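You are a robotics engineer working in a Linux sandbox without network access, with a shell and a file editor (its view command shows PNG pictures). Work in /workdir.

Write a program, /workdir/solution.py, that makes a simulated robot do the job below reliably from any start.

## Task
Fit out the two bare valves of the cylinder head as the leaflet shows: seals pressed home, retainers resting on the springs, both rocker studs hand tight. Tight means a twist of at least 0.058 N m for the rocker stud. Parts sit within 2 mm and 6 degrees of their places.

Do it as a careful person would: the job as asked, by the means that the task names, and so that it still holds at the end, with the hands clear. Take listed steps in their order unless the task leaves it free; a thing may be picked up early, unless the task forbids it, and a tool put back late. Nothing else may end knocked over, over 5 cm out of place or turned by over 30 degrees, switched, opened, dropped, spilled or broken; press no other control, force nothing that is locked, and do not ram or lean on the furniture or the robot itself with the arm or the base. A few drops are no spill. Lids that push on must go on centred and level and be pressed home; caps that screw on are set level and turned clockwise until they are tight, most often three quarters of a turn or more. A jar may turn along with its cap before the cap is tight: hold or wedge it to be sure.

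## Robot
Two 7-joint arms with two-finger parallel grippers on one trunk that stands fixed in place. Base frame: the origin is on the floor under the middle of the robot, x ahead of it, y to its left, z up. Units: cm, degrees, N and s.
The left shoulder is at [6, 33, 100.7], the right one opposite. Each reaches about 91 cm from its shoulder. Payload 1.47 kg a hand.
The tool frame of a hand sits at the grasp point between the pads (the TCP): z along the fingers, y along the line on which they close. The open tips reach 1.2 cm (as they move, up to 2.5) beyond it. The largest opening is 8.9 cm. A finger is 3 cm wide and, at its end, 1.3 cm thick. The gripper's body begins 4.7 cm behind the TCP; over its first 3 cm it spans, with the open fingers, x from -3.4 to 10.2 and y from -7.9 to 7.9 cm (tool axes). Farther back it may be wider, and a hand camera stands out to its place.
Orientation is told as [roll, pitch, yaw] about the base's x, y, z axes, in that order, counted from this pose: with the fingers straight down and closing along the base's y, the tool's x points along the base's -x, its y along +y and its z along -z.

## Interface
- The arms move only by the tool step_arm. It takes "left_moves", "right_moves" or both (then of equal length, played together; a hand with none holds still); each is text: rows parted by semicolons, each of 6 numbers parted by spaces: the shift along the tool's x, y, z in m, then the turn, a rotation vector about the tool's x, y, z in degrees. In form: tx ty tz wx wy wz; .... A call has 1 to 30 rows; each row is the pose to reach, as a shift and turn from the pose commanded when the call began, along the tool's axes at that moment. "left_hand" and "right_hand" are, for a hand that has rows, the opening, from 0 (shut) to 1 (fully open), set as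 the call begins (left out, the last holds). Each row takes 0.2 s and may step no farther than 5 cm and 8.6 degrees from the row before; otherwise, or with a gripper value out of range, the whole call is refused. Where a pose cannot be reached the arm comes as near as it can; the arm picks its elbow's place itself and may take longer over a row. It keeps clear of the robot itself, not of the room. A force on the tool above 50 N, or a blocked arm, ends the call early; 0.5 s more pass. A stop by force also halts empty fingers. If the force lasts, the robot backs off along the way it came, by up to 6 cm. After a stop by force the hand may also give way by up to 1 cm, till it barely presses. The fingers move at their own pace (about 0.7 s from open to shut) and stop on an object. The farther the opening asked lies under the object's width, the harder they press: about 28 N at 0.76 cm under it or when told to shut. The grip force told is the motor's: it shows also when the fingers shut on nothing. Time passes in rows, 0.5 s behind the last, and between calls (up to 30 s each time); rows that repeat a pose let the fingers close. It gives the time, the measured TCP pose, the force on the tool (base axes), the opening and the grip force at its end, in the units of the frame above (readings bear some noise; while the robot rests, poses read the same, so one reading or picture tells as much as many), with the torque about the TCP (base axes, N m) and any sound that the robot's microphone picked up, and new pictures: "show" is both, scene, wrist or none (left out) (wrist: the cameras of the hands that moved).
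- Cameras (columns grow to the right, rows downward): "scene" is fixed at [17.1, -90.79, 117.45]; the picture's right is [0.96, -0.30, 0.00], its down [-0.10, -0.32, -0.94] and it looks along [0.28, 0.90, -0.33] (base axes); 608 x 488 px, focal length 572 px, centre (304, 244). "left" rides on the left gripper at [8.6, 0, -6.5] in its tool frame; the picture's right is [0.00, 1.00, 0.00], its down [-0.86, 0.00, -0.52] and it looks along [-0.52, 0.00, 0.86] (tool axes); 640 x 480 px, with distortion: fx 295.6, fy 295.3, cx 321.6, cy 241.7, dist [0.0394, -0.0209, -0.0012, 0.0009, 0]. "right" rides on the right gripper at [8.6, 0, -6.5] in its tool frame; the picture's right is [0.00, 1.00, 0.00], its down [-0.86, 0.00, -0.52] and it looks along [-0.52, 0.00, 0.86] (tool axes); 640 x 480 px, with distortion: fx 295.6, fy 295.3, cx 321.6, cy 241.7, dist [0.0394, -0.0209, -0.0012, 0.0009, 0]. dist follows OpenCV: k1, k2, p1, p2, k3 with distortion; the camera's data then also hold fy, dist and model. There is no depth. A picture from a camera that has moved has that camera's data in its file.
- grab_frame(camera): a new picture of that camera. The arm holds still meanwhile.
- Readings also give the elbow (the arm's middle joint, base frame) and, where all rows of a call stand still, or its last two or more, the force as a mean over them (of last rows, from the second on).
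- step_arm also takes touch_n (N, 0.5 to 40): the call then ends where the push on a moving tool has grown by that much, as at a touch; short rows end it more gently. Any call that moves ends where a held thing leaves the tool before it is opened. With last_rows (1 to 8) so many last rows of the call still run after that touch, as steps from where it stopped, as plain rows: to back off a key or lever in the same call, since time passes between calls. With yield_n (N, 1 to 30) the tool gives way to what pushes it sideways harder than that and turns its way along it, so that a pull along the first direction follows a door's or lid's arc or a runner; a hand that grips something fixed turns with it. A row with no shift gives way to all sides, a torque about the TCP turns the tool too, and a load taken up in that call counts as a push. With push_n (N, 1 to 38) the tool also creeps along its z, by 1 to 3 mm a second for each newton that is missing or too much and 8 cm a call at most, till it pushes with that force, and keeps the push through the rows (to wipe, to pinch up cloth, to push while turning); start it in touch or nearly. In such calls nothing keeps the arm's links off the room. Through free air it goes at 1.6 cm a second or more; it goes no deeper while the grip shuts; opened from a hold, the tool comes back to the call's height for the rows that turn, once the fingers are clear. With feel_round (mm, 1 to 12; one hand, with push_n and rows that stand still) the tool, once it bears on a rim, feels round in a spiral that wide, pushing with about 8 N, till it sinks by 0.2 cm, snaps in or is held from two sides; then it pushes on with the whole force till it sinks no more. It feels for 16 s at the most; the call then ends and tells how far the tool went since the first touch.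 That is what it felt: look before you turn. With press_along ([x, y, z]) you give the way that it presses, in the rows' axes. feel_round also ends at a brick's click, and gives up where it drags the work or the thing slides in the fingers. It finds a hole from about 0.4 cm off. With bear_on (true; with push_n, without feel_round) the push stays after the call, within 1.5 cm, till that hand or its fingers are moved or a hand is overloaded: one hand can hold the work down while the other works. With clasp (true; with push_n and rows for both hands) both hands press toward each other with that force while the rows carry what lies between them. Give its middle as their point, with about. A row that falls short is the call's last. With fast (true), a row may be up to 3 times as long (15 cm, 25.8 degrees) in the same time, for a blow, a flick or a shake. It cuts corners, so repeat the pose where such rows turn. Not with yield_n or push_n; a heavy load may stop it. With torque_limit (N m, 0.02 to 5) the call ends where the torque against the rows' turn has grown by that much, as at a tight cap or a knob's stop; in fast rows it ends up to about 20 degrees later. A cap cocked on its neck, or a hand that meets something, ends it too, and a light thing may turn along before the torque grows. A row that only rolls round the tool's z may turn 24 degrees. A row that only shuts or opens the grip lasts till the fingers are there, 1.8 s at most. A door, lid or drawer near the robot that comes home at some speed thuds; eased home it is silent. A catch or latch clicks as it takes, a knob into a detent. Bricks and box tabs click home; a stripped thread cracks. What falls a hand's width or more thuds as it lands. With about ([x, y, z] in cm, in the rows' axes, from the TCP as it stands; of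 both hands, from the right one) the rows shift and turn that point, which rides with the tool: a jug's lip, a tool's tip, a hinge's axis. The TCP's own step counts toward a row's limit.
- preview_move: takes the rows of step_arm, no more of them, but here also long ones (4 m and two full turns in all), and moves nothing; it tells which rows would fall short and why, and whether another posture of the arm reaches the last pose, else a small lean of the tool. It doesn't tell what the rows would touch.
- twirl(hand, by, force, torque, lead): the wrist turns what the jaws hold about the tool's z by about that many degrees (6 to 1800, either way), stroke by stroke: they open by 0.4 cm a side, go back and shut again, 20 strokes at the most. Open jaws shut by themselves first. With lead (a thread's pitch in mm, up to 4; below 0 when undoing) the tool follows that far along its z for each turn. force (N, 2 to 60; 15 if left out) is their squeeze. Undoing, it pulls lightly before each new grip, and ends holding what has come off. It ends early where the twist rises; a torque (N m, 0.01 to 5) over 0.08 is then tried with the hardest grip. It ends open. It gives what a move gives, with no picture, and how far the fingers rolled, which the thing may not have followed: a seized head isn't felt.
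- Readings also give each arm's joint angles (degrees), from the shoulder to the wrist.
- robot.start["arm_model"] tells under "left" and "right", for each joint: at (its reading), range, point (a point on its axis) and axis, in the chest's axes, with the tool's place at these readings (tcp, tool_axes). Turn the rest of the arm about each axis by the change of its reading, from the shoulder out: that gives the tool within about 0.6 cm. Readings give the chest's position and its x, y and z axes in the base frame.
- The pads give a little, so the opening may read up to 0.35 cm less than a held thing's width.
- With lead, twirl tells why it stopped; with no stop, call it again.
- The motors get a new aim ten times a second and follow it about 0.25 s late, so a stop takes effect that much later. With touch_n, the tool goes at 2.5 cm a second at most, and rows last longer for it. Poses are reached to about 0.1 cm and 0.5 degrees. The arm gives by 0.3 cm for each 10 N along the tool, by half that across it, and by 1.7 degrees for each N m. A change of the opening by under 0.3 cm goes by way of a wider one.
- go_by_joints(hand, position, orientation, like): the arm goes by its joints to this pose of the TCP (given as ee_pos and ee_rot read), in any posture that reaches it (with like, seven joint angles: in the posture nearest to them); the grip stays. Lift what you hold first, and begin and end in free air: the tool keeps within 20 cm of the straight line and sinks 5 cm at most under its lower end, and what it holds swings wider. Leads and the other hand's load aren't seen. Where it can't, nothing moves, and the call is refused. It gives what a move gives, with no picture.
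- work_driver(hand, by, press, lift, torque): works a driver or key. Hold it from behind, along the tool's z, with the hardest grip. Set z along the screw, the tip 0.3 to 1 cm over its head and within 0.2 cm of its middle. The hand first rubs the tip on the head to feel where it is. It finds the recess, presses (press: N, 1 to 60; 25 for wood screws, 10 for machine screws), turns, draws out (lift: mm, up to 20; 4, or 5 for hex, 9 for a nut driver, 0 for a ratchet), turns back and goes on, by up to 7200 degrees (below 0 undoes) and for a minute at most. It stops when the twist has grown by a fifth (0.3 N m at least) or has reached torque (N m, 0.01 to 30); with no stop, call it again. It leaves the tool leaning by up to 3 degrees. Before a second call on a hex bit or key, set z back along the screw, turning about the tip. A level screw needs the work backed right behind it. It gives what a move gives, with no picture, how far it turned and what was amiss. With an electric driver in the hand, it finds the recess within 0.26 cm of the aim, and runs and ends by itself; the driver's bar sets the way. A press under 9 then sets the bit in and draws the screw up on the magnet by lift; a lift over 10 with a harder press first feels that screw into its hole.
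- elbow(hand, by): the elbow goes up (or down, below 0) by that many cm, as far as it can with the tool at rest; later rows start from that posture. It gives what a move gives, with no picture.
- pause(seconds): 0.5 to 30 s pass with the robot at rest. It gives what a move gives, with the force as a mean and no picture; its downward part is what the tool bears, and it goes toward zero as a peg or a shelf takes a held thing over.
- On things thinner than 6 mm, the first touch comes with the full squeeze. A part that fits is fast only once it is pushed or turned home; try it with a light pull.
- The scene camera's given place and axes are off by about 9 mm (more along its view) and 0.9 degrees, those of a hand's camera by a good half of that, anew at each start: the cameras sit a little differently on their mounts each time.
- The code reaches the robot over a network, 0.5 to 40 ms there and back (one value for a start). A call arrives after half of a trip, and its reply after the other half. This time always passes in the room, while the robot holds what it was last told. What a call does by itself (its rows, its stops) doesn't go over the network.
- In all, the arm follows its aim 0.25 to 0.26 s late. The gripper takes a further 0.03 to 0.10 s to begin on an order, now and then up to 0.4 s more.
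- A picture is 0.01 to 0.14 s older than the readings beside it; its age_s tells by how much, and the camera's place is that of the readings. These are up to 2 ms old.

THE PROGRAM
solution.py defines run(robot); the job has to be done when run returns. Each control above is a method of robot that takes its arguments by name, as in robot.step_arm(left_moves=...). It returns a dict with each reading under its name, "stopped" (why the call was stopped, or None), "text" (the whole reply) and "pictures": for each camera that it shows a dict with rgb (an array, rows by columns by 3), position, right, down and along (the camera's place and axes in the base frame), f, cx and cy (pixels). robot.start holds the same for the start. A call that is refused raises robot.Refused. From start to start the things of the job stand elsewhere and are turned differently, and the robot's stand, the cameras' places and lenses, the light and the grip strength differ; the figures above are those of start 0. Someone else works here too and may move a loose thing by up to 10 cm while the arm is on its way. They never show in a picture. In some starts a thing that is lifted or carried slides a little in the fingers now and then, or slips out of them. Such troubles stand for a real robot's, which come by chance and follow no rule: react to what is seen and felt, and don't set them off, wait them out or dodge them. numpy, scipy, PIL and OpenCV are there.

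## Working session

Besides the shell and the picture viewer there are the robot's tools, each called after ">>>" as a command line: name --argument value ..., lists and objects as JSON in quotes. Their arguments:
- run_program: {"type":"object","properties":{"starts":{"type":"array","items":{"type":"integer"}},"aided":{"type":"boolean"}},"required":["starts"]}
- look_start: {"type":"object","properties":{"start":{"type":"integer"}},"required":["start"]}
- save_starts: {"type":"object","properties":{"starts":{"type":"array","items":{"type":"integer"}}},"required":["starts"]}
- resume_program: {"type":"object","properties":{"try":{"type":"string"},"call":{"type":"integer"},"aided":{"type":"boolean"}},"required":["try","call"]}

Start 0 reads:
t: 0.0
left_ee_pos: [35.42, 16.43, 114.06]
left_ee_rot: [0.1, 0.0, 0.1]
left_force: [0.7, 0.6, 0.3]
left_torque: [0.04, 0.0, -0.01]
left_finger_gap: 8.87
left_finger_force: 0.1
left_joint angles: [65.7, -28.8, -25.3, 112.0, -11.9, 94.3, -137.7]
left_elbow: [3.77, 43.2, 128.81]
right_ee_pos: [42.1, -19.36, 106.06]
right_ee_rot: [0.1, -0.1, 0.0]
right_force: [0.5, 0.5, 0.3]
right_torque: [0.06, -0.03, -0.02]
right_finger_gap: 8.88
right_finger_force: 0.1
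right_joint angles: [81.5, -30.2, -47.4, 119.2, -22.0, 82.9, -138.9]
right_elbow: [7.9, -44.93, 127.62]
chest position: [-0.01, 0.05, 100.69]
chest axes: [[1.0, 0.0004, 0.0], [-0.0004, 1.0, 0.0], [0.0, 0.0, 1.0]]
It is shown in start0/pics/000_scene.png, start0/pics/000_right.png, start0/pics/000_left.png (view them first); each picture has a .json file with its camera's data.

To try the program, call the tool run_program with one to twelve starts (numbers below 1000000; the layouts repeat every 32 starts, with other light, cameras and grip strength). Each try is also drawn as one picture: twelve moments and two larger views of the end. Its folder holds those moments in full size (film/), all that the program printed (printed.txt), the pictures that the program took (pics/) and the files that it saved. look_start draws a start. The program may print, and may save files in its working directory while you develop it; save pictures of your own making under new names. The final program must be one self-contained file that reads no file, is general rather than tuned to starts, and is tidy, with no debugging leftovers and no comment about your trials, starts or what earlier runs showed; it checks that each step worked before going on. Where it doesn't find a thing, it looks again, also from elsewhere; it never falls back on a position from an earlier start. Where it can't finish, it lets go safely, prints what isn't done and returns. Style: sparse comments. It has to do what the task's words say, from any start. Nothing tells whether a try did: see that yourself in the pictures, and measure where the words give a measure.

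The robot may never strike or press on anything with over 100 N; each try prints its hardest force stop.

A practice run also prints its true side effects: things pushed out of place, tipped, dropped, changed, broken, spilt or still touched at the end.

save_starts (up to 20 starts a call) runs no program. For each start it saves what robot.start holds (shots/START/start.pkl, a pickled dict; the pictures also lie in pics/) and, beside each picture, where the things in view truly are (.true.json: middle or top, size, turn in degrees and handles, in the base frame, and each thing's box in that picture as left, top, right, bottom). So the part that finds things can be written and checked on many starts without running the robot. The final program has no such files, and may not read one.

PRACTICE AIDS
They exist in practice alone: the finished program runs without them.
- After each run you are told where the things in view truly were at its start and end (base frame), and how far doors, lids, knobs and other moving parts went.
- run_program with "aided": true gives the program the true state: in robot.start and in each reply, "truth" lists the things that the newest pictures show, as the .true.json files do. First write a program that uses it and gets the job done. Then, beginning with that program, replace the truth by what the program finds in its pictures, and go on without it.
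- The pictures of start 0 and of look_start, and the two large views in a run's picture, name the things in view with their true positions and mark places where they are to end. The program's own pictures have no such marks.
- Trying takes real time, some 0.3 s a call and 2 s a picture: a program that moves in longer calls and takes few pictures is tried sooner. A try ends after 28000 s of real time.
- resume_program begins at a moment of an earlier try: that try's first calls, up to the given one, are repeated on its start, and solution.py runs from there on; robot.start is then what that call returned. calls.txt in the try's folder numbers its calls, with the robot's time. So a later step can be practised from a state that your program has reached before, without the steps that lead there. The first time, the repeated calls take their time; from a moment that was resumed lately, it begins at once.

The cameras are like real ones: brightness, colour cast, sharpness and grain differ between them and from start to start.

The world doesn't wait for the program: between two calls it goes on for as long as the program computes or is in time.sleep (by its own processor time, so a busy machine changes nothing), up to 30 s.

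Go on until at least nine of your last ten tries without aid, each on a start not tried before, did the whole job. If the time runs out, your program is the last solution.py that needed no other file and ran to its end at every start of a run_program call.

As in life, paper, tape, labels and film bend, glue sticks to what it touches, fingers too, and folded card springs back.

```bash
cd /workdir; ls -laR . | head -50; cat start0/pics/*.json; nproc; free -g
```

```text
.:
total 16
drwxr-xr-x  4 agent agent 4096 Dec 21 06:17 .
drwxr-xr-x 22 root  root  4096 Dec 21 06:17 ..
drwxr-xr-x  2 agent agent 4096 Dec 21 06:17 pics
drwxr-xr-x  3 agent agent 4096 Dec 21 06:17 start0

./pics:
total 8
drwxr-xr-x 2 agent agent 4096 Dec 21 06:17 .
drwxr-xr-x 4 agent agent 4096 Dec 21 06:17 ..

./start0:
total 12
drwxr-xr-x 3 agent agent 4096 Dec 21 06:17 .
drwxr-xr-x 4 agent agent 4096 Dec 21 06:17 ..
drwxr-xr-x 2 agent agent 4096 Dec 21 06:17 pics

./start0/pics:
total 1200
drwxr-xr-x 2 agent agent   4096 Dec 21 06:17 .
drwxr-xr-x 3 agent agent   4096 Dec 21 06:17 ..
-rw-r--r-- 1 agent agent    272 Jan  1  1970 000_left.json
-rw-r--r-- 1 agent agent 377676 Jan  1  1970 000_left.png
-rw-r--r-- 1 agent agent    275 Jan  1  1970 000_right.json
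-rw-r--r-- 1 agent agent 386971 Jan  1  1970 000_right.png
-rw-r--r-- 1 agent agent    195 Jan  1  1970 000_scene.json
-rw-r--r-- 1 agent agent 434656 Jan  1  1970 000_scene.png
{"position": [26.82, 16.41, 120.73], "right": [-0.0012, 1.0, 0.0013], "down": [0.8553, 0.0003, 0.5181], "along": [0.5181, 0.0017, -0.8553], "f": 295.6, "cx": 321.6, "cy": 241.7, "fy": 295.3, "dist": [0.0394, -0.0209, -0.0012, 0.0009, 0], "model": "radial", "age_s": 0.082}{"position": [33.39, -19.34, 112.56], "right": [-0.0009, 1.0, -0.0011], "down": [0.8554, 0.0013, 0.5179], "along": [0.5179, -0.0005, -0.8554], "f": 295.6, "cx": 321.6, "cy": 241.7, "fy": 295.3, "dist": [0.0394, -0.0209, -0.0012, 0.0009, 0], "model": "radial", "age_s": 0.091}{"position": [17.1, -90.79, 117.45], "right": [0.9552, -0.2959, 0.0], "down": [-0.098, -0.3164, -0.9435], "along": [0.2792, 0.9013, -0.3313], "f": 571.5, "cx": 304.0, "cy": 244.0, "age_s": 0.103}2
               total        used        free      shared  buff/cache   available
Mem:               3           0           3           0           0           3
Swap:              0           0           0
```

View /workdir/start0/pics/000_scene.png

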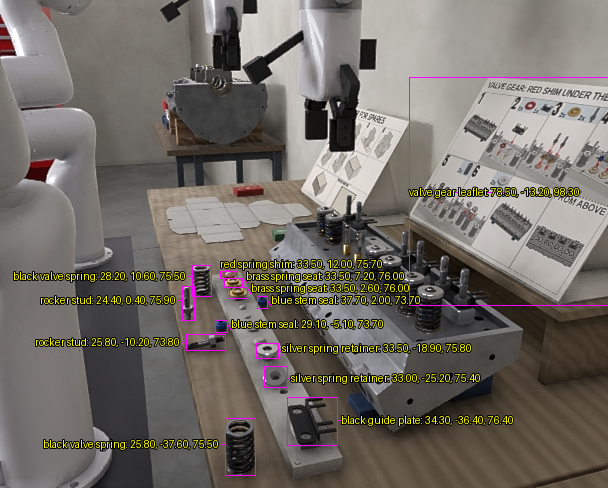

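View /workdir/start0/pics/000_right.png

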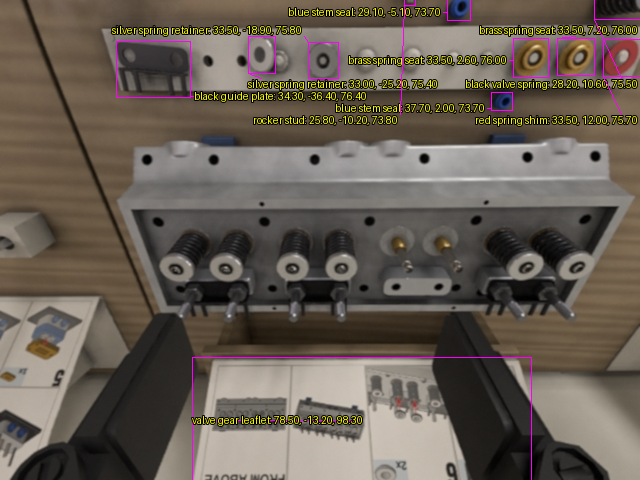

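View /workdir/start0/pics/000_left.png

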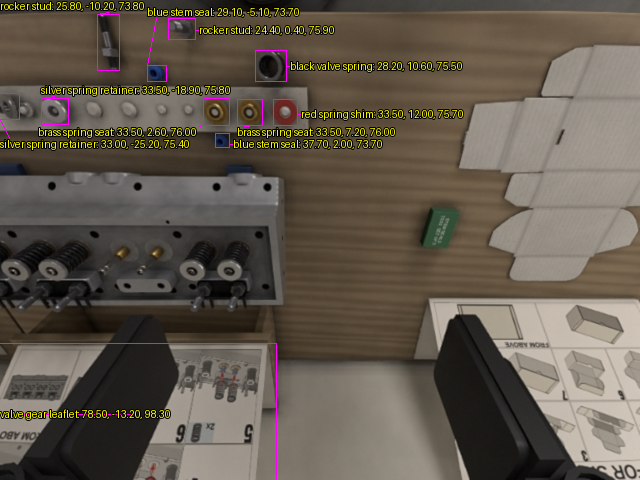

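>>> save_starts --starts '[0,1,2,3,4,5,6,7,8,9,10,11,12,13,14,15]'

```text
shots/0: start.pkl, pics/000_scene.true.json, pics/000_right.true.json, pics/000_left.true.json
shots/1: start.pkl, pics/000_scene.true.json, pics/000_right.true.json, pics/000_left.true.json
shots/2: start.pkl, pics/000_scene.true.json, pics/000_right.true.json, pics/000_left.true.json
shots/3: start.pkl, pics/000_scene.true.json, pics/000_right.true.json, pics/000_left.true.json
shots/4: start.pkl, pics/000_scene.true.json, pics/000_right.true.json, pics/000_left.true.json
shots/5: start.pkl, pics/000_scene.true.json, pics/000_right.true.json, pics/000_left.true.json
shots/6: start.pkl, pics/000_scene.true.json, pics/000_right.true.json, pics/000_left.true.json
shots/7: start.pkl, pics/000_scene.true.json, pics/000_right.true.json, pics/000_left.true.json
shots/8: start.pkl, pics/000_scene.true.json, pics/000_right.true.json, pics/000_left.true.json
shots/9: start.pkl, pics/000_scene.true.json, pics/000_right.true.json, pics/000_left.true.json
shots/10: start.pkl, pics/000_scene.true.json, pics/000_right.true.json, pics/000_left.true.json
shots/11: start.pkl, pics/000_scene.true.json, pics/000_right.true.json, pics/000_left.true.json
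shots/12: start.pkl, pics/000_scene.true.json, pics/000_right.true.json, pics/000_left.true.json
shots/13: start.pkl, pics/000_scene.true.json, pics/000_right.true.json, pics/000_left.true.json
shots/14: start.pkl, pics/000_scene.true.json, pics/000_right.true.json, pics/000_left.true.json
shots/15: start.pkl, pics/000_scene.true.json, pics/000_right.true.json, pics/000_left.true.json
```

>>> look_start --start 1

```text
t: 0.0
left_ee_pos: [35.99, 52.95, 116.09]
left_ee_rot: [0.0, -0.1, 0.0]
left_force: [-0.1, 0.8, 0.2]
left_torque: [-0.02, 0.01, 0.02]
left_finger_gap: 8.88
left_finger_force: 0.1
left_joint angles: [-58.4, -21.1, 18.4, 104.6, 6.5, 95.5, 139.4]
left_elbow: [4.27, 26.89, 129.86]
right_ee_pos: [31.85, 3.89, 114.58]
right_ee_rot: [0.0, -0.1, 0.1]
right_force: [1.0, 0.1, 0.7]
right_torque: [0.0, -0.03, 0.0]
right_finger_gap: 8.87
right_finger_force: 0.0
right_joint angles: [49.2, -3.6, 5.5, 91.5, 0.3, 92.1, -125.3]
right_elbow: [7.91, -29.8, 130.22]
chest position: [0.02, 0.05, 100.73]
chest axes: [[1.0, 0.0, 0.0], [0.0, 1.0, 0.0], [0.0, 0.0, 1.0]]
pictures: runs/002_start1/pics/000_scene.png, runs/002_start1/pics/000_right.png, runs/002_start1/pics/000_left.png
```

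>>> save_starts --starts '[16,17,18,19,20,21,22,23,24,25,26,27,28,29,30,31]'

```text
shots/16: start.pkl, pics/000_scene.true.json, pics/000_right.true.json, pics/000_left.true.json
shots/17: start.pkl, pics/000_scene.true.json, pics/000_right.true.json, pics/000_left.true.json
shots/18: start.pkl, pics/000_scene.true.json, pics/000_right.true.json, pics/000_left.true.json
shots/19: start.pkl, pics/000_scene.true.json, pics/000_right.true.json, pics/000_left.true.json
shots/20: start.pkl, pics/000_scene.true.json, pics/000_right.true.json, pics/000_left.true.json
shots/21: start.pkl, pics/000_scene.true.json, pics/000_right.true.json, pics/000_left.true.json
shots/22: start.pkl, pics/000_scene.true.json, pics/000_right.true.json, pics/000_left.true.json
shots/23: start.pkl, pics/000_scene.true.json, pics/000_right.true.json, pics/000_left.true.json
shots/24: start.pkl, pics/000_scene.true.json, pics/000_right.true.json, pics/000_left.true.json
shots/25: start.pkl, pics/000_scene.true.json, pics/000_right.true.json, pics/000_left.true.json
shots/26: start.pkl, pics/000_scene.true.json, pics/000_right.true.json, pics/000_left.true.json
shots/27: start.pkl, pics/000_scene.true.json, pics/000_right.true.json, pics/000_left.true.json
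shots/28: start.pkl, pics/000_scene.true.json, pics/000_right.true.json, pics/000_left.true.json
shots/29: start.pkl, pics/000_scene.true.json, pics/000_right.true.json, pics/000_left.true.json
shots/30: start.pkl, pics/000_scene.true.json, pics/000_right.true.json, pics/000_left.true.json
shots/31: start.pkl, pics/000_scene.true.json, pics/000_right.true.json, pics/000_left.true.json
```

```bash
cd /workdir; ls shots/0 shots/0/pics; cat shots/0/pics/000_scene.true.json; echo; python3 -c "
import pickle
d=pickle.load(open('shots/0/start.pkl','rb'))
for k,v in d.items():
    if k=='pictures':
        for c,p in v.items(): print(c,{a:(b if a!='rgb' else b.shape) for a,b in p.items()})
    else: print(k,v)
"; python3 -c "import cv2,scipy,numpy,sys;print(cv2.__version__,scipy.__version__,numpy.__version__,sys.version)"; pip list 2>/dev/null
```

```text
shots/0:
pics
start.pkl

shots/0/pics:
000_left.json
000_left.png
000_left.true.json
000_right.json
000_right.png
000_right.true.json
000_scene.json
000_scene.png
000_scene.true.json
{"time_s": 0.0, "things": [{"name": "brass spring seat", "centre": [33.5, 7.2, 76.0], "size": [3.3, 3.3, 0.8], "yaw": 90.0, "tilt": 0, "foot_top_z": [75.6, 76.4], "box": [224, 278, 242, 287]}, {"name": "black valve spring", "centre": [28.2, 10.6, 75.5], "size": [3.2, 3.2, 5.1], "yaw": -177.0, "tilt": 0, "foot_top_z": [73.0, 78.1], "box": [192, 265, 211, 296]}, {"name": "silver spring retainer", "centre": [33.5, -18.9, 75.8], "size": [3.1, 3.1, 1.0], "yaw": 90.0, "tilt": 0, "foot_top_z": [75.3, 76.2], "box": [256, 343, 278, 358]}, {"name": "brass spring seat", "centre": [33.5, 2.6, 76.0], "size": [3.3, 3.3, 0.8], "yaw": 90.0, "tilt": 0, "foot_top_z": [75.6, 76.4], "box": [229, 287, 247, 298]}, {"name": "black valve spring", "centre": [25.8, -37.6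, 75.5], "size": [3.2, 3.2, 5.1], "yaw": -132.0, "tilt": 0, "foot_top_z": [73.0, 78.1], "box": [225, 418, 255, 475]}, {"name": "silver spring retainer", "centre": [33.0, -25.2, 75.4], "size": [3.1, 3.1, 1.0], "yaw": 93.0, "tilt": 25, "foot_top_z": [74.2, 76.6], "box": [264, 366, 287, 387]}, {"name": "red spring shim", "centre": [33.5, 12.0, 75.7], "size": [3.3, 3.3, 0.2], "yaw": 90.0, "tilt": 0, "foot_top_z": [75.6, 75.7], "box": [220, 271, 237, 278]}, {"name": "black guide plate", "centre": [34.3, -36.4, 76.4], "size": [7.0, 4.4, 1.2], "yaw": -95.0, "tilt": 0, "foot_top_z": [75.8, 77.0], "box": [287, 397, 337, 445]}, {"name": "blue stem seal", "centre": [37.7, 2.0, 73.7], "size": [1.8, 1.8, 1.5], "yaw": -147.0, "tilt": 0, "foot_top_z": [73.0, 74.5], "box": [257, 296, 267, 308]}, {"name": "rocker stud", "centre": [24.4, 0.4, 75.9], "size": [2.0, 1.7, 5.9], "yaw": 8.0, "tilt": 0, "foot_top_z": [73.0, 78.9], "box": [182, 286, 194, 320]}, {"name": "blue stem seal", "centre": [29.1, -5.1, 73.7], "size": [1.8, 1.8, 1.5], "yaw": 124.0, "tilt": 0, "foot_top_z": [73.0, 74.5], "box": [215, 320, 227, 332]}, {"name": "rocker stud", "centre": [25.8, -10.2, 73.8], "size": [2.0, 1.7, 5.9], "yaw": 89.0, "tilt": 96, "foot_top_z": [72.6, 75.0], "box": [186, 334, 225, 350]}, {"name": "valve gear leaflet", "centre": [78.5, -13.2, 98.3], "size": [42.0, 19.3, 26.5], "yaw": -90.0, "tilt": 0, "foot_top_z": [85.0, 111.5], "box": [409, 77, 608, 305]}]}
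stopped None
text t: 0.0
left_ee_pos: [35.42, 16.43, 114.06]
left_ee_rot: [0.1, 0.0, 0.1]
left_force: [0.7, 0.6, 0.3]
left_torque: [0.04, 0.0, -0.01]
left_finger_gap: 8.87
left_finger_force: 0.1
left_joint angles: [65.7, -28.8, -25.3, 112.0, -11.9, 94.3, -137.7]
left_elbow: [3.77, 43.2, 128.81]
right_ee_pos: [42.1, -19.36, 106.06]
right_ee_rot: [0.1, -0.1, 0.0]
right_force: [0.5, 0.5, 0.3]
right_torque: [0.06, -0.03, -0.02]
right_finger_gap: 8.88
right_finger_force: 0.1
right_joint angles: [81.5, -30.2, -47.4, 119.2, -22.0, 82.9, -138.9]
right_elbow: [7.9, -44.93, 127.62]
chest position: [-0.01, 0.05, 100.69]
chest axes: [[1.0, 0.0004, 0.0], [-0.0004, 1.0, 0.0], [0.0, 0.0, 1.0]]
t 0.0
left_ee_pos [35.42, 16.43, 114.06]
left_ee_rot [0.1, 0.0, 0.1]
left_force [0.7, 0.6, 0.3]
left_torque [0.04, 0.0, -0.01]
left_finger_gap 8.87
left_finger_force 0.1
left_joint angles [65.7, -28.8, -25.3, 112.0, -11.9, 94.3, -137.7]
left_elbow [3.77, 43.2, 128.81]
right_ee_pos [42.1, -19.36, 106.06]
right_ee_rot [0.1, -0.1, 0.0]
right_force [0.5, 0.5, 0.3]
right_torque [0.06, -0.03, -0.02]
right_finger_gap 8.88
right_finger_force 0.1
right_joint angles [81.5, -30.2, -47.4, 119.2, -22.0, 82.9, -138.9]
right_elbow [7.9, -44.93, 127.62]
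chest position [-0.01, 0.05, 100.69]
chest axes [[1.0, 0.0004, 0.0], [-0.0004, 1.0, 0.0], [0.0, 0.0, 1.0]]
scene {'position': array([ 17.1 , -90.79, 117.45]), 'right': array([ 0.9552, -0.2959,  0.    ]), 'down': array([-0.098 , -0.3164, -0.9435]), 'along': array([ 0.2792,  0.9013, -0.3313]), 'f': 571.5, 'cx': 304.0, 'cy': 244.0, 'age_s': 0.103, 'rgb': (488, 608, 3)}
right {'position': array([ 33.39, -19.34, 112.56]), 'right': array([-9.0e-04,  1.0e+00, -1.1e-03]), 'down': array([0.8554, 0.0013, 0.5179]), 'along': array([ 5.179e-01, -5.000e-04, -8.554e-01]), 'f': 295.6, 'cx': 321.6, 'cy': 241.7, 'fy': 295.3, 'dist': array([ 0.0394, -0.0209, -0.0012,  0.0009,  0.    ]), 'model': 'radial', 'age_s': 0.091, 'rgb': (480, 640, 3)}
left {'position': array([ 26.82,  16.41, 120.73]), 'right': array([-0.0012,  1.    ,  0.0013]), 'down': array([8.553e-01, 3.000e-04, 5.181e-01]), 'along': array([ 0.5181,  0.0017, -0.8553]), 'f': 295.6, 'cx': 321.6, 'cy': 241.7, 'fy': 295.3, 'dist': array([ 0.0394, -0.0209, -0.0012,  0.0009,  0.    ]), 'model': 'radial', 'age_s': 0.082, 'rgb': (480, 640, 3)}
4.12.0 1.16.1 2.3.5 3.13.15 (main, Aug  5 2026, 12:25:43) [GCC 15.3.0]
```

View /workdir/runs/002_start1/pics/000_scene.png

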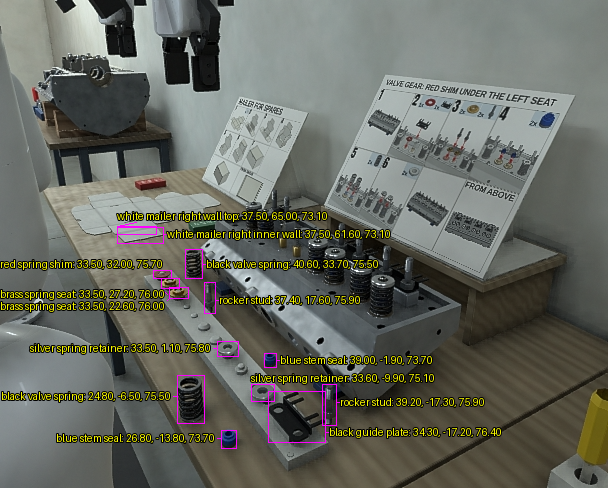

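```bash
cd /workdir; mkdir -p v; cat > mont.py <<'E'
import pickle,numpy as np,cv2,sys
def mont(ims,cols,name,scale=1):
    h=max(i.shape[0] for i in ims); w=max(i.shape[1] for i in ims)
    rows=(len(ims)+cols-1)//cols
    M=np.zeros((rows*h,cols*w,3),np.uint8)
    for k,i in enumerate(ims):
        M[k//cols*h:k//cols*h+i.shape[0],k%cols*w:k%cols*w+i.shape[1]]=i
    if scale!=1: M=cv2.resize(M,None,fx=scale,fy=scale,interpolation=cv2.INTER_AREA if scale<1 else cv2.INTER_CUBIC)
    cv2.imwrite(name,M[:,:,::-1])
def st(s): return pickle.load(open(f'/workdir/shots/{s}/start.pkl','rb'))
if __name__=='__main__':
    for g in range(4):
        ims=[]
        for s in range(g*9,min(32,g*9+9)):
            im=st(s)['pictures']['scene']['rgb'].copy()
            cv2.putText(im,str(s),(5,25),0,0.8,(255,255,0),2)
            ims.append(im)
        mont(ims,3,f'v/scene{g}.png')
E
python3 mont.py
python3 -c "
import json,glob
from mont import *
for s in range(32):
    d=st(s)
    T={}
    for c in ['scene','left','right']:
        for t in json.load(open(f'shots/{s}/pics/000_{c}.true.json'))['things']:
            T[(t['name'],tuple(t['centre']))]=t
    print(s,'L',d['left_ee_pos'],d['left_ee_rot'],'R',d['right_ee_pos'],d['right_ee_rot'],d['chest position'],d['chest axes'][0], d['pictures']['scene']['position'])
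    for k in sorted(T):
        t=T[k]
        if 'mailer' in k[0]: continue
        if s<6: print('   ',t['name'],t['centre'],t['yaw'],t['tilt'],t['foot_top_z'])
"
```

```text
0 L [35.42, 16.43, 114.06] [0.1, 0.0, 0.1] R [42.1, -19.36, 106.06] [0.1, -0.1, 0.0] [-0.01, 0.05, 100.69] [1.0, 0.0004, 0.0] [ 17.1  -90.79 117.45]
    black guide plate [34.3, -36.4, 76.4] -95.0 0 [75.8, 77.0]
    black valve spring [25.8, -37.6, 75.5] -132.0 0 [73.0, 78.1]
    black valve spring [28.2, 10.6, 75.5] -177.0 0 [73.0, 78.1]
    blue stem seal [29.1, -5.1, 73.7] 124.0 0 [73.0, 74.5]
    blue stem seal [37.7, 2.0, 73.7] -147.0 0 [73.0, 74.5]
    brass spring seat [33.5, 2.6, 76.0] 90.0 0 [75.6, 76.4]
    brass spring seat [33.5, 7.2, 76.0] 90.0 0 [75.6, 76.4]
    red spring shim [33.5, 12.0, 75.7] 90.0 0 [75.6, 75.7]
    rocker stud [24.4, 0.4, 75.9] 8.0 0 [73.0, 78.9]
    rocker stud [25.8, -10.2, 73.8] 89.0 96 [72.6, 75.0]
    silver spring retainer [33.0, -25.2, 75.4] 93.0 25 [74.2, 76.6]
    silver spring retainer [33.5, -18.9, 75.8] 90.0 0 [75.3, 76.2]
    valve gear leaflet [78.5, -13.2, 98.3] -90.0 0 [85.0, 111.5]
1 L [35.99, 52.95, 116.09] [0.0, -0.1, 0.0] R [31.85, 3.89, 114.58] [0.0, -0.1, 0.1] [0.02, 0.05, 100.73] [1.0, 0.0, 0.0] [  8.02 -60.7  119.73]
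    black guide plate [34.3, -17.2, 76.4] -90.0 0 [75.8, 77.0]
    black valve spring [24.8, -6.5, 75.5] -36.0 0 [73.0, 78.1]
    black valve spring [40.6, 33.7, 75.5] 78.0 0 [73.0, 78.1]
    blue stem seal [26.8, -13.8, 73.7] -54.0 0 [73.0, 74.5]
    blue stem seal [39.0, -1.9, 73.7] 42.0 0 [73.0, 74.5]
    brass spring seat [33.5, 22.6, 76.0] 90.0 0 [75.6, 76.4]
    brass spring seat [33.5, 27.2, 76.0] 90.0 0 [75.6, 76.4]
    red spring shim [33.5, 32.0, 75.7] 90.0 0 [75.6, 75.7]
    rocker stud [37.4, 17.6, 75.9] -65.0 0 [73.0, 78.9]
    rocker stud [39.2, -17.3, 75.9] 2.0 0 [73.0, 78.9]
    silver spring retainer [33.5, 1.1, 75.8] 90.0 0 [75.3, 76.2]
    silver spring retainer [33.6, -9.9, 75.1] 99.0 0 [74.6, 75.5]
2 L [40.27, 28.6, 110.12] [0.0, 0.1, 0.0] R [48.89, -7.52, 112.28] [0.0, -0.1, 0.0] [-0.02, -0.02, 100.75] [1.0, 0.0, 0.0] [  7.   -63.36 127.41]
    black guide plate [44.7, -25.9, 76.4] -87.0 0 [75.8, 77.0]
    black valve spring [34.1, -17.7, 75.5] -18.0 0 [73.0, 78.1]
    black valve spring [49.0, -1.8, 75.5] 161.0 0 [73.0, 78.1]
    blue stem seal [38.1, 1.8, 73.7] -135.0 0 [73.0, 74.5]
    blue stem seal [50.4, 11.4, 73.7] -55.0 0 [73.0, 74.5]
    brass spring seat [43.5, 9.4, 75.3] 95.0 12 [74.6, 76.1]
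    brass spring seat [43.5, 17.2, 76.0] 90.0 0 [75.6, 76.4]
    red spring shim [43.5, 22.0, 75.7] 90.0 0 [75.6, 75.7]
    rocker stud [48.0, 6.2, 75.9] 91.0 0 [73.0, 78.9]
    rocker stud [50.7, -9.9, 75.9] 136.0 0 [73.0, 78.9]
    silver spring retainer [43.5, -13.5, 75.8] 90.0 0 [75.3, 76.2]
    silver spring retainer [43.5, -8.9, 75.8] 90.0 0 [75.3, 76.2]
    valve gear leaflet [89.5, -3.0, 98.3] -90.0 0 [85.0, 111.5]
3 L [33.29, 32.29, 115.75] [-0.1, -0.1, 0.1] R [48.93, -6.6, 111.02] [-0.1, 0.0, 0.0] [0.04, 0.02, 100.67] [1.0, 0.0004, 0.0] [ 19.51 -72.47 110.13]
    black guide plate [44.3, -22.2, 76.4] -90.0 0 [75.8, 77.0]
    black valve spring [36.7, 19.1, 75.5] -174.0 0 [73.0, 78.1]
    black valve spring [39.6, 32.8, 75.5] 160.0 0 [73.0, 78.1]
    blue stem seal [34.6, 28.6, 73.7] 107.0 0 [73.0, 74.5]
    blue stem seal [35.5, 4.5, 73.7] 23.0 0 [73.0, 74.5]
    brass spring seat [43.5, 17.6, 76.0] 90.0 0 [75.6, 76.4]
    brass spring seat [43.5, 22.2, 76.0] 90.0 0 [75.6, 76.4]
    red spring shim [43.5, 27.0, 75.7] 90.0 0 [75.6, 75.7]
    rocker stud [35.9, 10.7, 73.8] 101.0 96 [72.2, 75.4]
    rocker stud [50.1, -26.0, 75.9] -16.0 0 [73.0, 78.9]
    silver spring retainer [43.5, -8.5, 75.8] 90.0 0 [75.3, 76.2]
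    silver spring retainer [43.5, -3.9, 75.8] 90.0 0 [75.3, 76.2]
    valve gear leaflet [89.0, 1.0, 98.3] -89.0 0 [85.0, 111.5]
4 L [40.25, 22.94, 110.36] [0.0, 0.0, 0.0] R [37.63, -10.7, 115.37] [0.0, 0.0, 0.1] [-0.06, -0.07, 100.69] [1.0, 0.0004, 0.0] [  4.98 -65.85 129.37]
    black guide plate [49.3, -28.0, 76.4] -87.0 0 [75.8, 77.0]
    black valve spring [39.2, 4.7, 75.5] 106.0 0 [73.0, 78.1]
    black valve spring [54.1, -12.7, 75.5] -99.0 0 [73.0, 78.1]
    blue stem seal [42.5, 12.9, 73.7] -162.0 0 [73.0, 74.5]
    blue stem seal [43.8, -14.8, 73.7] 165.0 0 [73.0, 74.5]
    brass spring seat [47.5, 6.2, 75.3] 99.0 10 [74.5, 76.0]
    brass spring seat [48.5, 17.2, 76.0] 90.0 0 [75.6, 76.4]
    red spring shim [48.5, 22.0, 75.7] 90.0 0 [75.6, 75.7]
    rocker stud [44.0, -21.3, 75.9] -56.0 0 [73.0, 78.9]
    rocker stud [56.4, -33.1, 75.9] -166.0 0 [73.0, 78.9]
    silver spring retainer [48.2, -6.9, 75.1] 86.0 4 [74.5, 75.8]
    silver spring retainer [48.5, -13.5, 75.8] 90.0 0 [75.3, 76.2]
5 L [36.89, 40.17, 109.46] [0.0, 0.1, 0.0] R [45.94, -4.58, 112.95] [0.0, 0.1, 0.0] [0.05, 0.0, 100.7] [1.0, 0.0, 0.0] [  6.23  82.46 117.81]
    black guide plate [44.7, -16.3, 76.4] -91.0 0 [75.8, 77.0]
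    black valve spring [35.4, -9.4, 74.5] 93.0 90 [72.6, 76.5]
    black valve spring [50.3, 33.1, 75.5] -60.0 0 [73.0, 78.1]
    blue stem seal [37.3, 5.9, 73.7] -103.0 0 [73.0, 74.5]
    blue stem seal [51.4, 6.6, 73.7] -85.0 0 [73.0, 74.5]
    brass spring seat [42.7, 20.5, 75.6] 85.0 22 [74.4, 76.7]
    brass spring seat [43.5, 27.2, 76.0] 90.0 0 [75.6, 76.4]
    red spring shim [43.5, 32.0, 75.7] 90.0 0 [75.6, 75.7]
    rocker stud [35.0, -1.8, 75.9] -3.0 0 [73.0, 78.9]
    rocker stud [36.0, -18.0, 75.9] -62.0 0 [73.0, 78.9]
    silver spring retainer [43.5, -3.5, 75.8] 90.0 0 [75.3, 76.2]
    silver spring retainer [43.5, 1.1, 75.8] 90.0 0 [75.3, 76.2]
6 L [36.04, 15.38, 116.09] [-0.1, 0.1, 0.0] R [34.05, -19.11, 116.0] [0.0, 0.0, 0.1] [0.03, 0.07, 100.63] [1.0, 0.0, 0.0] [  7.24  86.35 138.68]
7 L [46.29, 45.96, 105.77] [0.0, 0.0, 0.1] R [45.78, -6.9, 114.27] [0.1, 0.0, 0.0] [-0.11, -0.08, 100.71] [1.0, 0.0004, 0.0] [  5.77 -72.15 111.94]
8 L [41.25, 21.08, 109.56] [-0.1, 0.0, 0.0] R [37.45, -11.7, 113.27] [0.0, 0.1, -0.1] [-0.0, 0.03, 100.7] [1.0, 0.0, 0.0] [ 31.6   77.4  108.83]
9 L [41.12, 21.08, 107.05] [0.0, 0.0, 0.1] R [35.41, -16.86, 112.43] [0.0, 0.0, -0.1] [-0.04, -0.01, 100.71] [1.0, 0.0, 0.0] [ -1.75 -72.21 120.63]
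10 L [37.51, 11.35, 108.76] [-0.1, -0.1, 0.0] R [34.04, -19.29, 115.73] [0.0, 0.0, 0.0] [-0.0, 0.01, 100.71] [1.0, 0.0, 0.0] [ 48.15  68.6  110.04]
11 L [34.99, 17.72, 113.58] [-0.1, 0.0, 0.0] R [38.02, -9.4, 114.93] [0.0, 0.1, 0.0] [0.01, 0.0, 100.68] [1.0, 0.0, 0.0] [ 14.7  -80.21 122.73]
12 L [36.48, 28.54, 109.08] [0.0, 0.0, 0.0] R [39.15, -2.25, 114.72] [0.0, -0.1, 0.0] [0.11, 0.03, 100.67] [1.0, 0.0, 0.0] [ 17.22 -77.55 124.32]
13 L [40.32, 22.87, 106.91] [0.0, -0.1, 0.0] R [44.49, -12.58, 105.61] [0.0, -0.1, 0.1] [0.04, -0.05, 100.62] [1.0, 0.0, 0.0] [ 36.92  74.65 110.66]
14 L [35.16, 17.21, 113.49] [0.1, 0.1, 0.1] R [34.6, -18.32, 112.06] [0.0, 0.0, -0.1] [-0.05, 0.01, 100.73] [1.0, 0.0, 0.0] [  0.92 -74.64 115.54]
15 L [41.62, 20.17, 109.24] [0.0, 0.0, 0.2] R [43.65, -15.58, 106.05] [-0.1, 0.0, 0.0] [-0.09, -0.03, 100.76] [1.0, 0.0004, 0.0] [ 15.18 -84.38 112.85]
16 L [36.78, 13.78, 111.54] [-0.1, 0.0, 0.0] R [34.02, -19.27, 112.7] [-0.1, 0.0, 0.0] [0.02, 0.0, 100.69] [1.0, 0.0004, 0.0] [ 41.26  67.66 123.04]
17 L [35.72, 16.08, 109.84] [0.0, 0.0, 0.0] R [37.37, -11.67, 116.08] [0.0, 0.0, 0.0] [-0.02, 0.02, 100.75] [1.0, 0.0, 0.0] [  0.73 -66.24 128.74]
18 L [36.15, 15.07, 113.02] [0.0, -0.1, 0.0] R [37.61, -11.06, 107.76] [0.0, 0.0, 0.1] [0.04, 0.08, 100.75] [1.0, 0.0004, 0.0] [ 28.27  68.24 123.89]
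19 L [33.31, 20.52, 112.77] [0.0, 0.0, 0.1] R [42.56, -18.03, 105.48] [0.1, 0.0, 0.0] [-0.09, -0.03, 100.71] [1.0, 0.0, 0.0] [ 35.08  71.92 113.02]
20 L [35.82, 16.01, 115.91] [-0.1, 0.0, 0.0] R [44.84, -11.6, 105.57] [0.1, 0.1, 0.0] [0.06, 0.04, 100.72] [1.0, 0.0, 0.0] [  8.83  59.87 115.2 ]
21 L [35.33, 16.84, 113.19] [0.0, 0.0, 0.1] R [41.48, -20.38, 106.2] [0.0, 0.1, -0.1] [0.14, 0.05, 100.72] [1.0, 0.0004, 0.0] [ 17.19 -90.66 108.22]
22 L [38.28, 38.24, 108.36] [0.0, -0.1, 0.0] R [39.05, -2.77, 109.08] [0.0, -0.1, 0.0] [-0.1, 0.01, 100.7] [1.0, 0.0004, 0.0] [ 17.28  82.38 113.09]
23 L [42.09, 48.36, 106.7] [0.0, 0.0, -0.1] R [38.99, -4.25, 108.07] [0.1, 0.1, 0.0] [0.1, 0.05, 100.75] [1.0, 0.0004, 0.0] [ 27.41 -66.84 107.89]
24 L [37.19, 27.52, 114.88] [0.0, 0.0, 0.0] R [49.94, -8.59, 109.99] [-0.1, 0.0, 0.0] [0.12, 0.02, 100.78] [1.0, 0.0004, 0.0] [ 15.03 -74.28 110.86]
25 L [35.96, 15.32, 115.35] [-0.1, 0.1, 0.1] R [35.9, -15.35, 114.77] [0.0, 0.1, 0.1] [0.03, 0.08, 100.63] [1.0, 0.0004, 0.0] [ 26.74  64.39 110.58]
26 L [37.64, 11.14, 111.64] [0.0, 0.0, 0.0] R [38.36, -25.87, 106.59] [0.1, 0.0, 0.1] [-0.05, 0.04, 100.79] [1.0, 0.0004, 0.0] [ 26.36 -90.88 116.65]
27 L [40.43, 22.48, 105.68] [0.0, -0.1, 0.0] R [38.42, -8.02, 115.54] [0.0, 0.0, 0.1] [0.03, -0.07, 100.64] [1.0, 0.0004, 0.0] [  3.39 -58.07 123.74]
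28 L [42.58, 18.26, 105.97] [0.0, 0.1, 0.0] R [36.99, -12.64, 108.66] [-0.1, 0.0, 0.0] [0.1, 0.04, 100.72] [1.0, 0.0, 0.0] [ 16.37 109.9  120.8 ]
29 L [35.24, 17.09, 114.77] [0.0, 0.1, 0.0] R [36.8, -13.51, 115.12] [0.0, -0.1, 0.0] [0.03, -0.03, 100.79] [1.0, 0.0, 0.0] [ 22.05  69.53 118.15]
30 L [34.42, 18.43, 110.85] [0.0, -0.1, 0.0] R [38.04, -8.7, 115.94] [0.0, 0.0, 0.1] [0.01, -0.02, 100.69] [1.0, 0.0004, 0.0] [ 51.22 -78.88 127.66]
31 L [35.06, 17.6, 113.5] [0.0, 0.0, 0.0] R [36.99, -12.74, 110.87] [0.0, 0.0, 0.0] [-0.06, -0.09, 100.76] [1.0, 0.0004, 0.0] [  15.19 -119.48  141.84]
```

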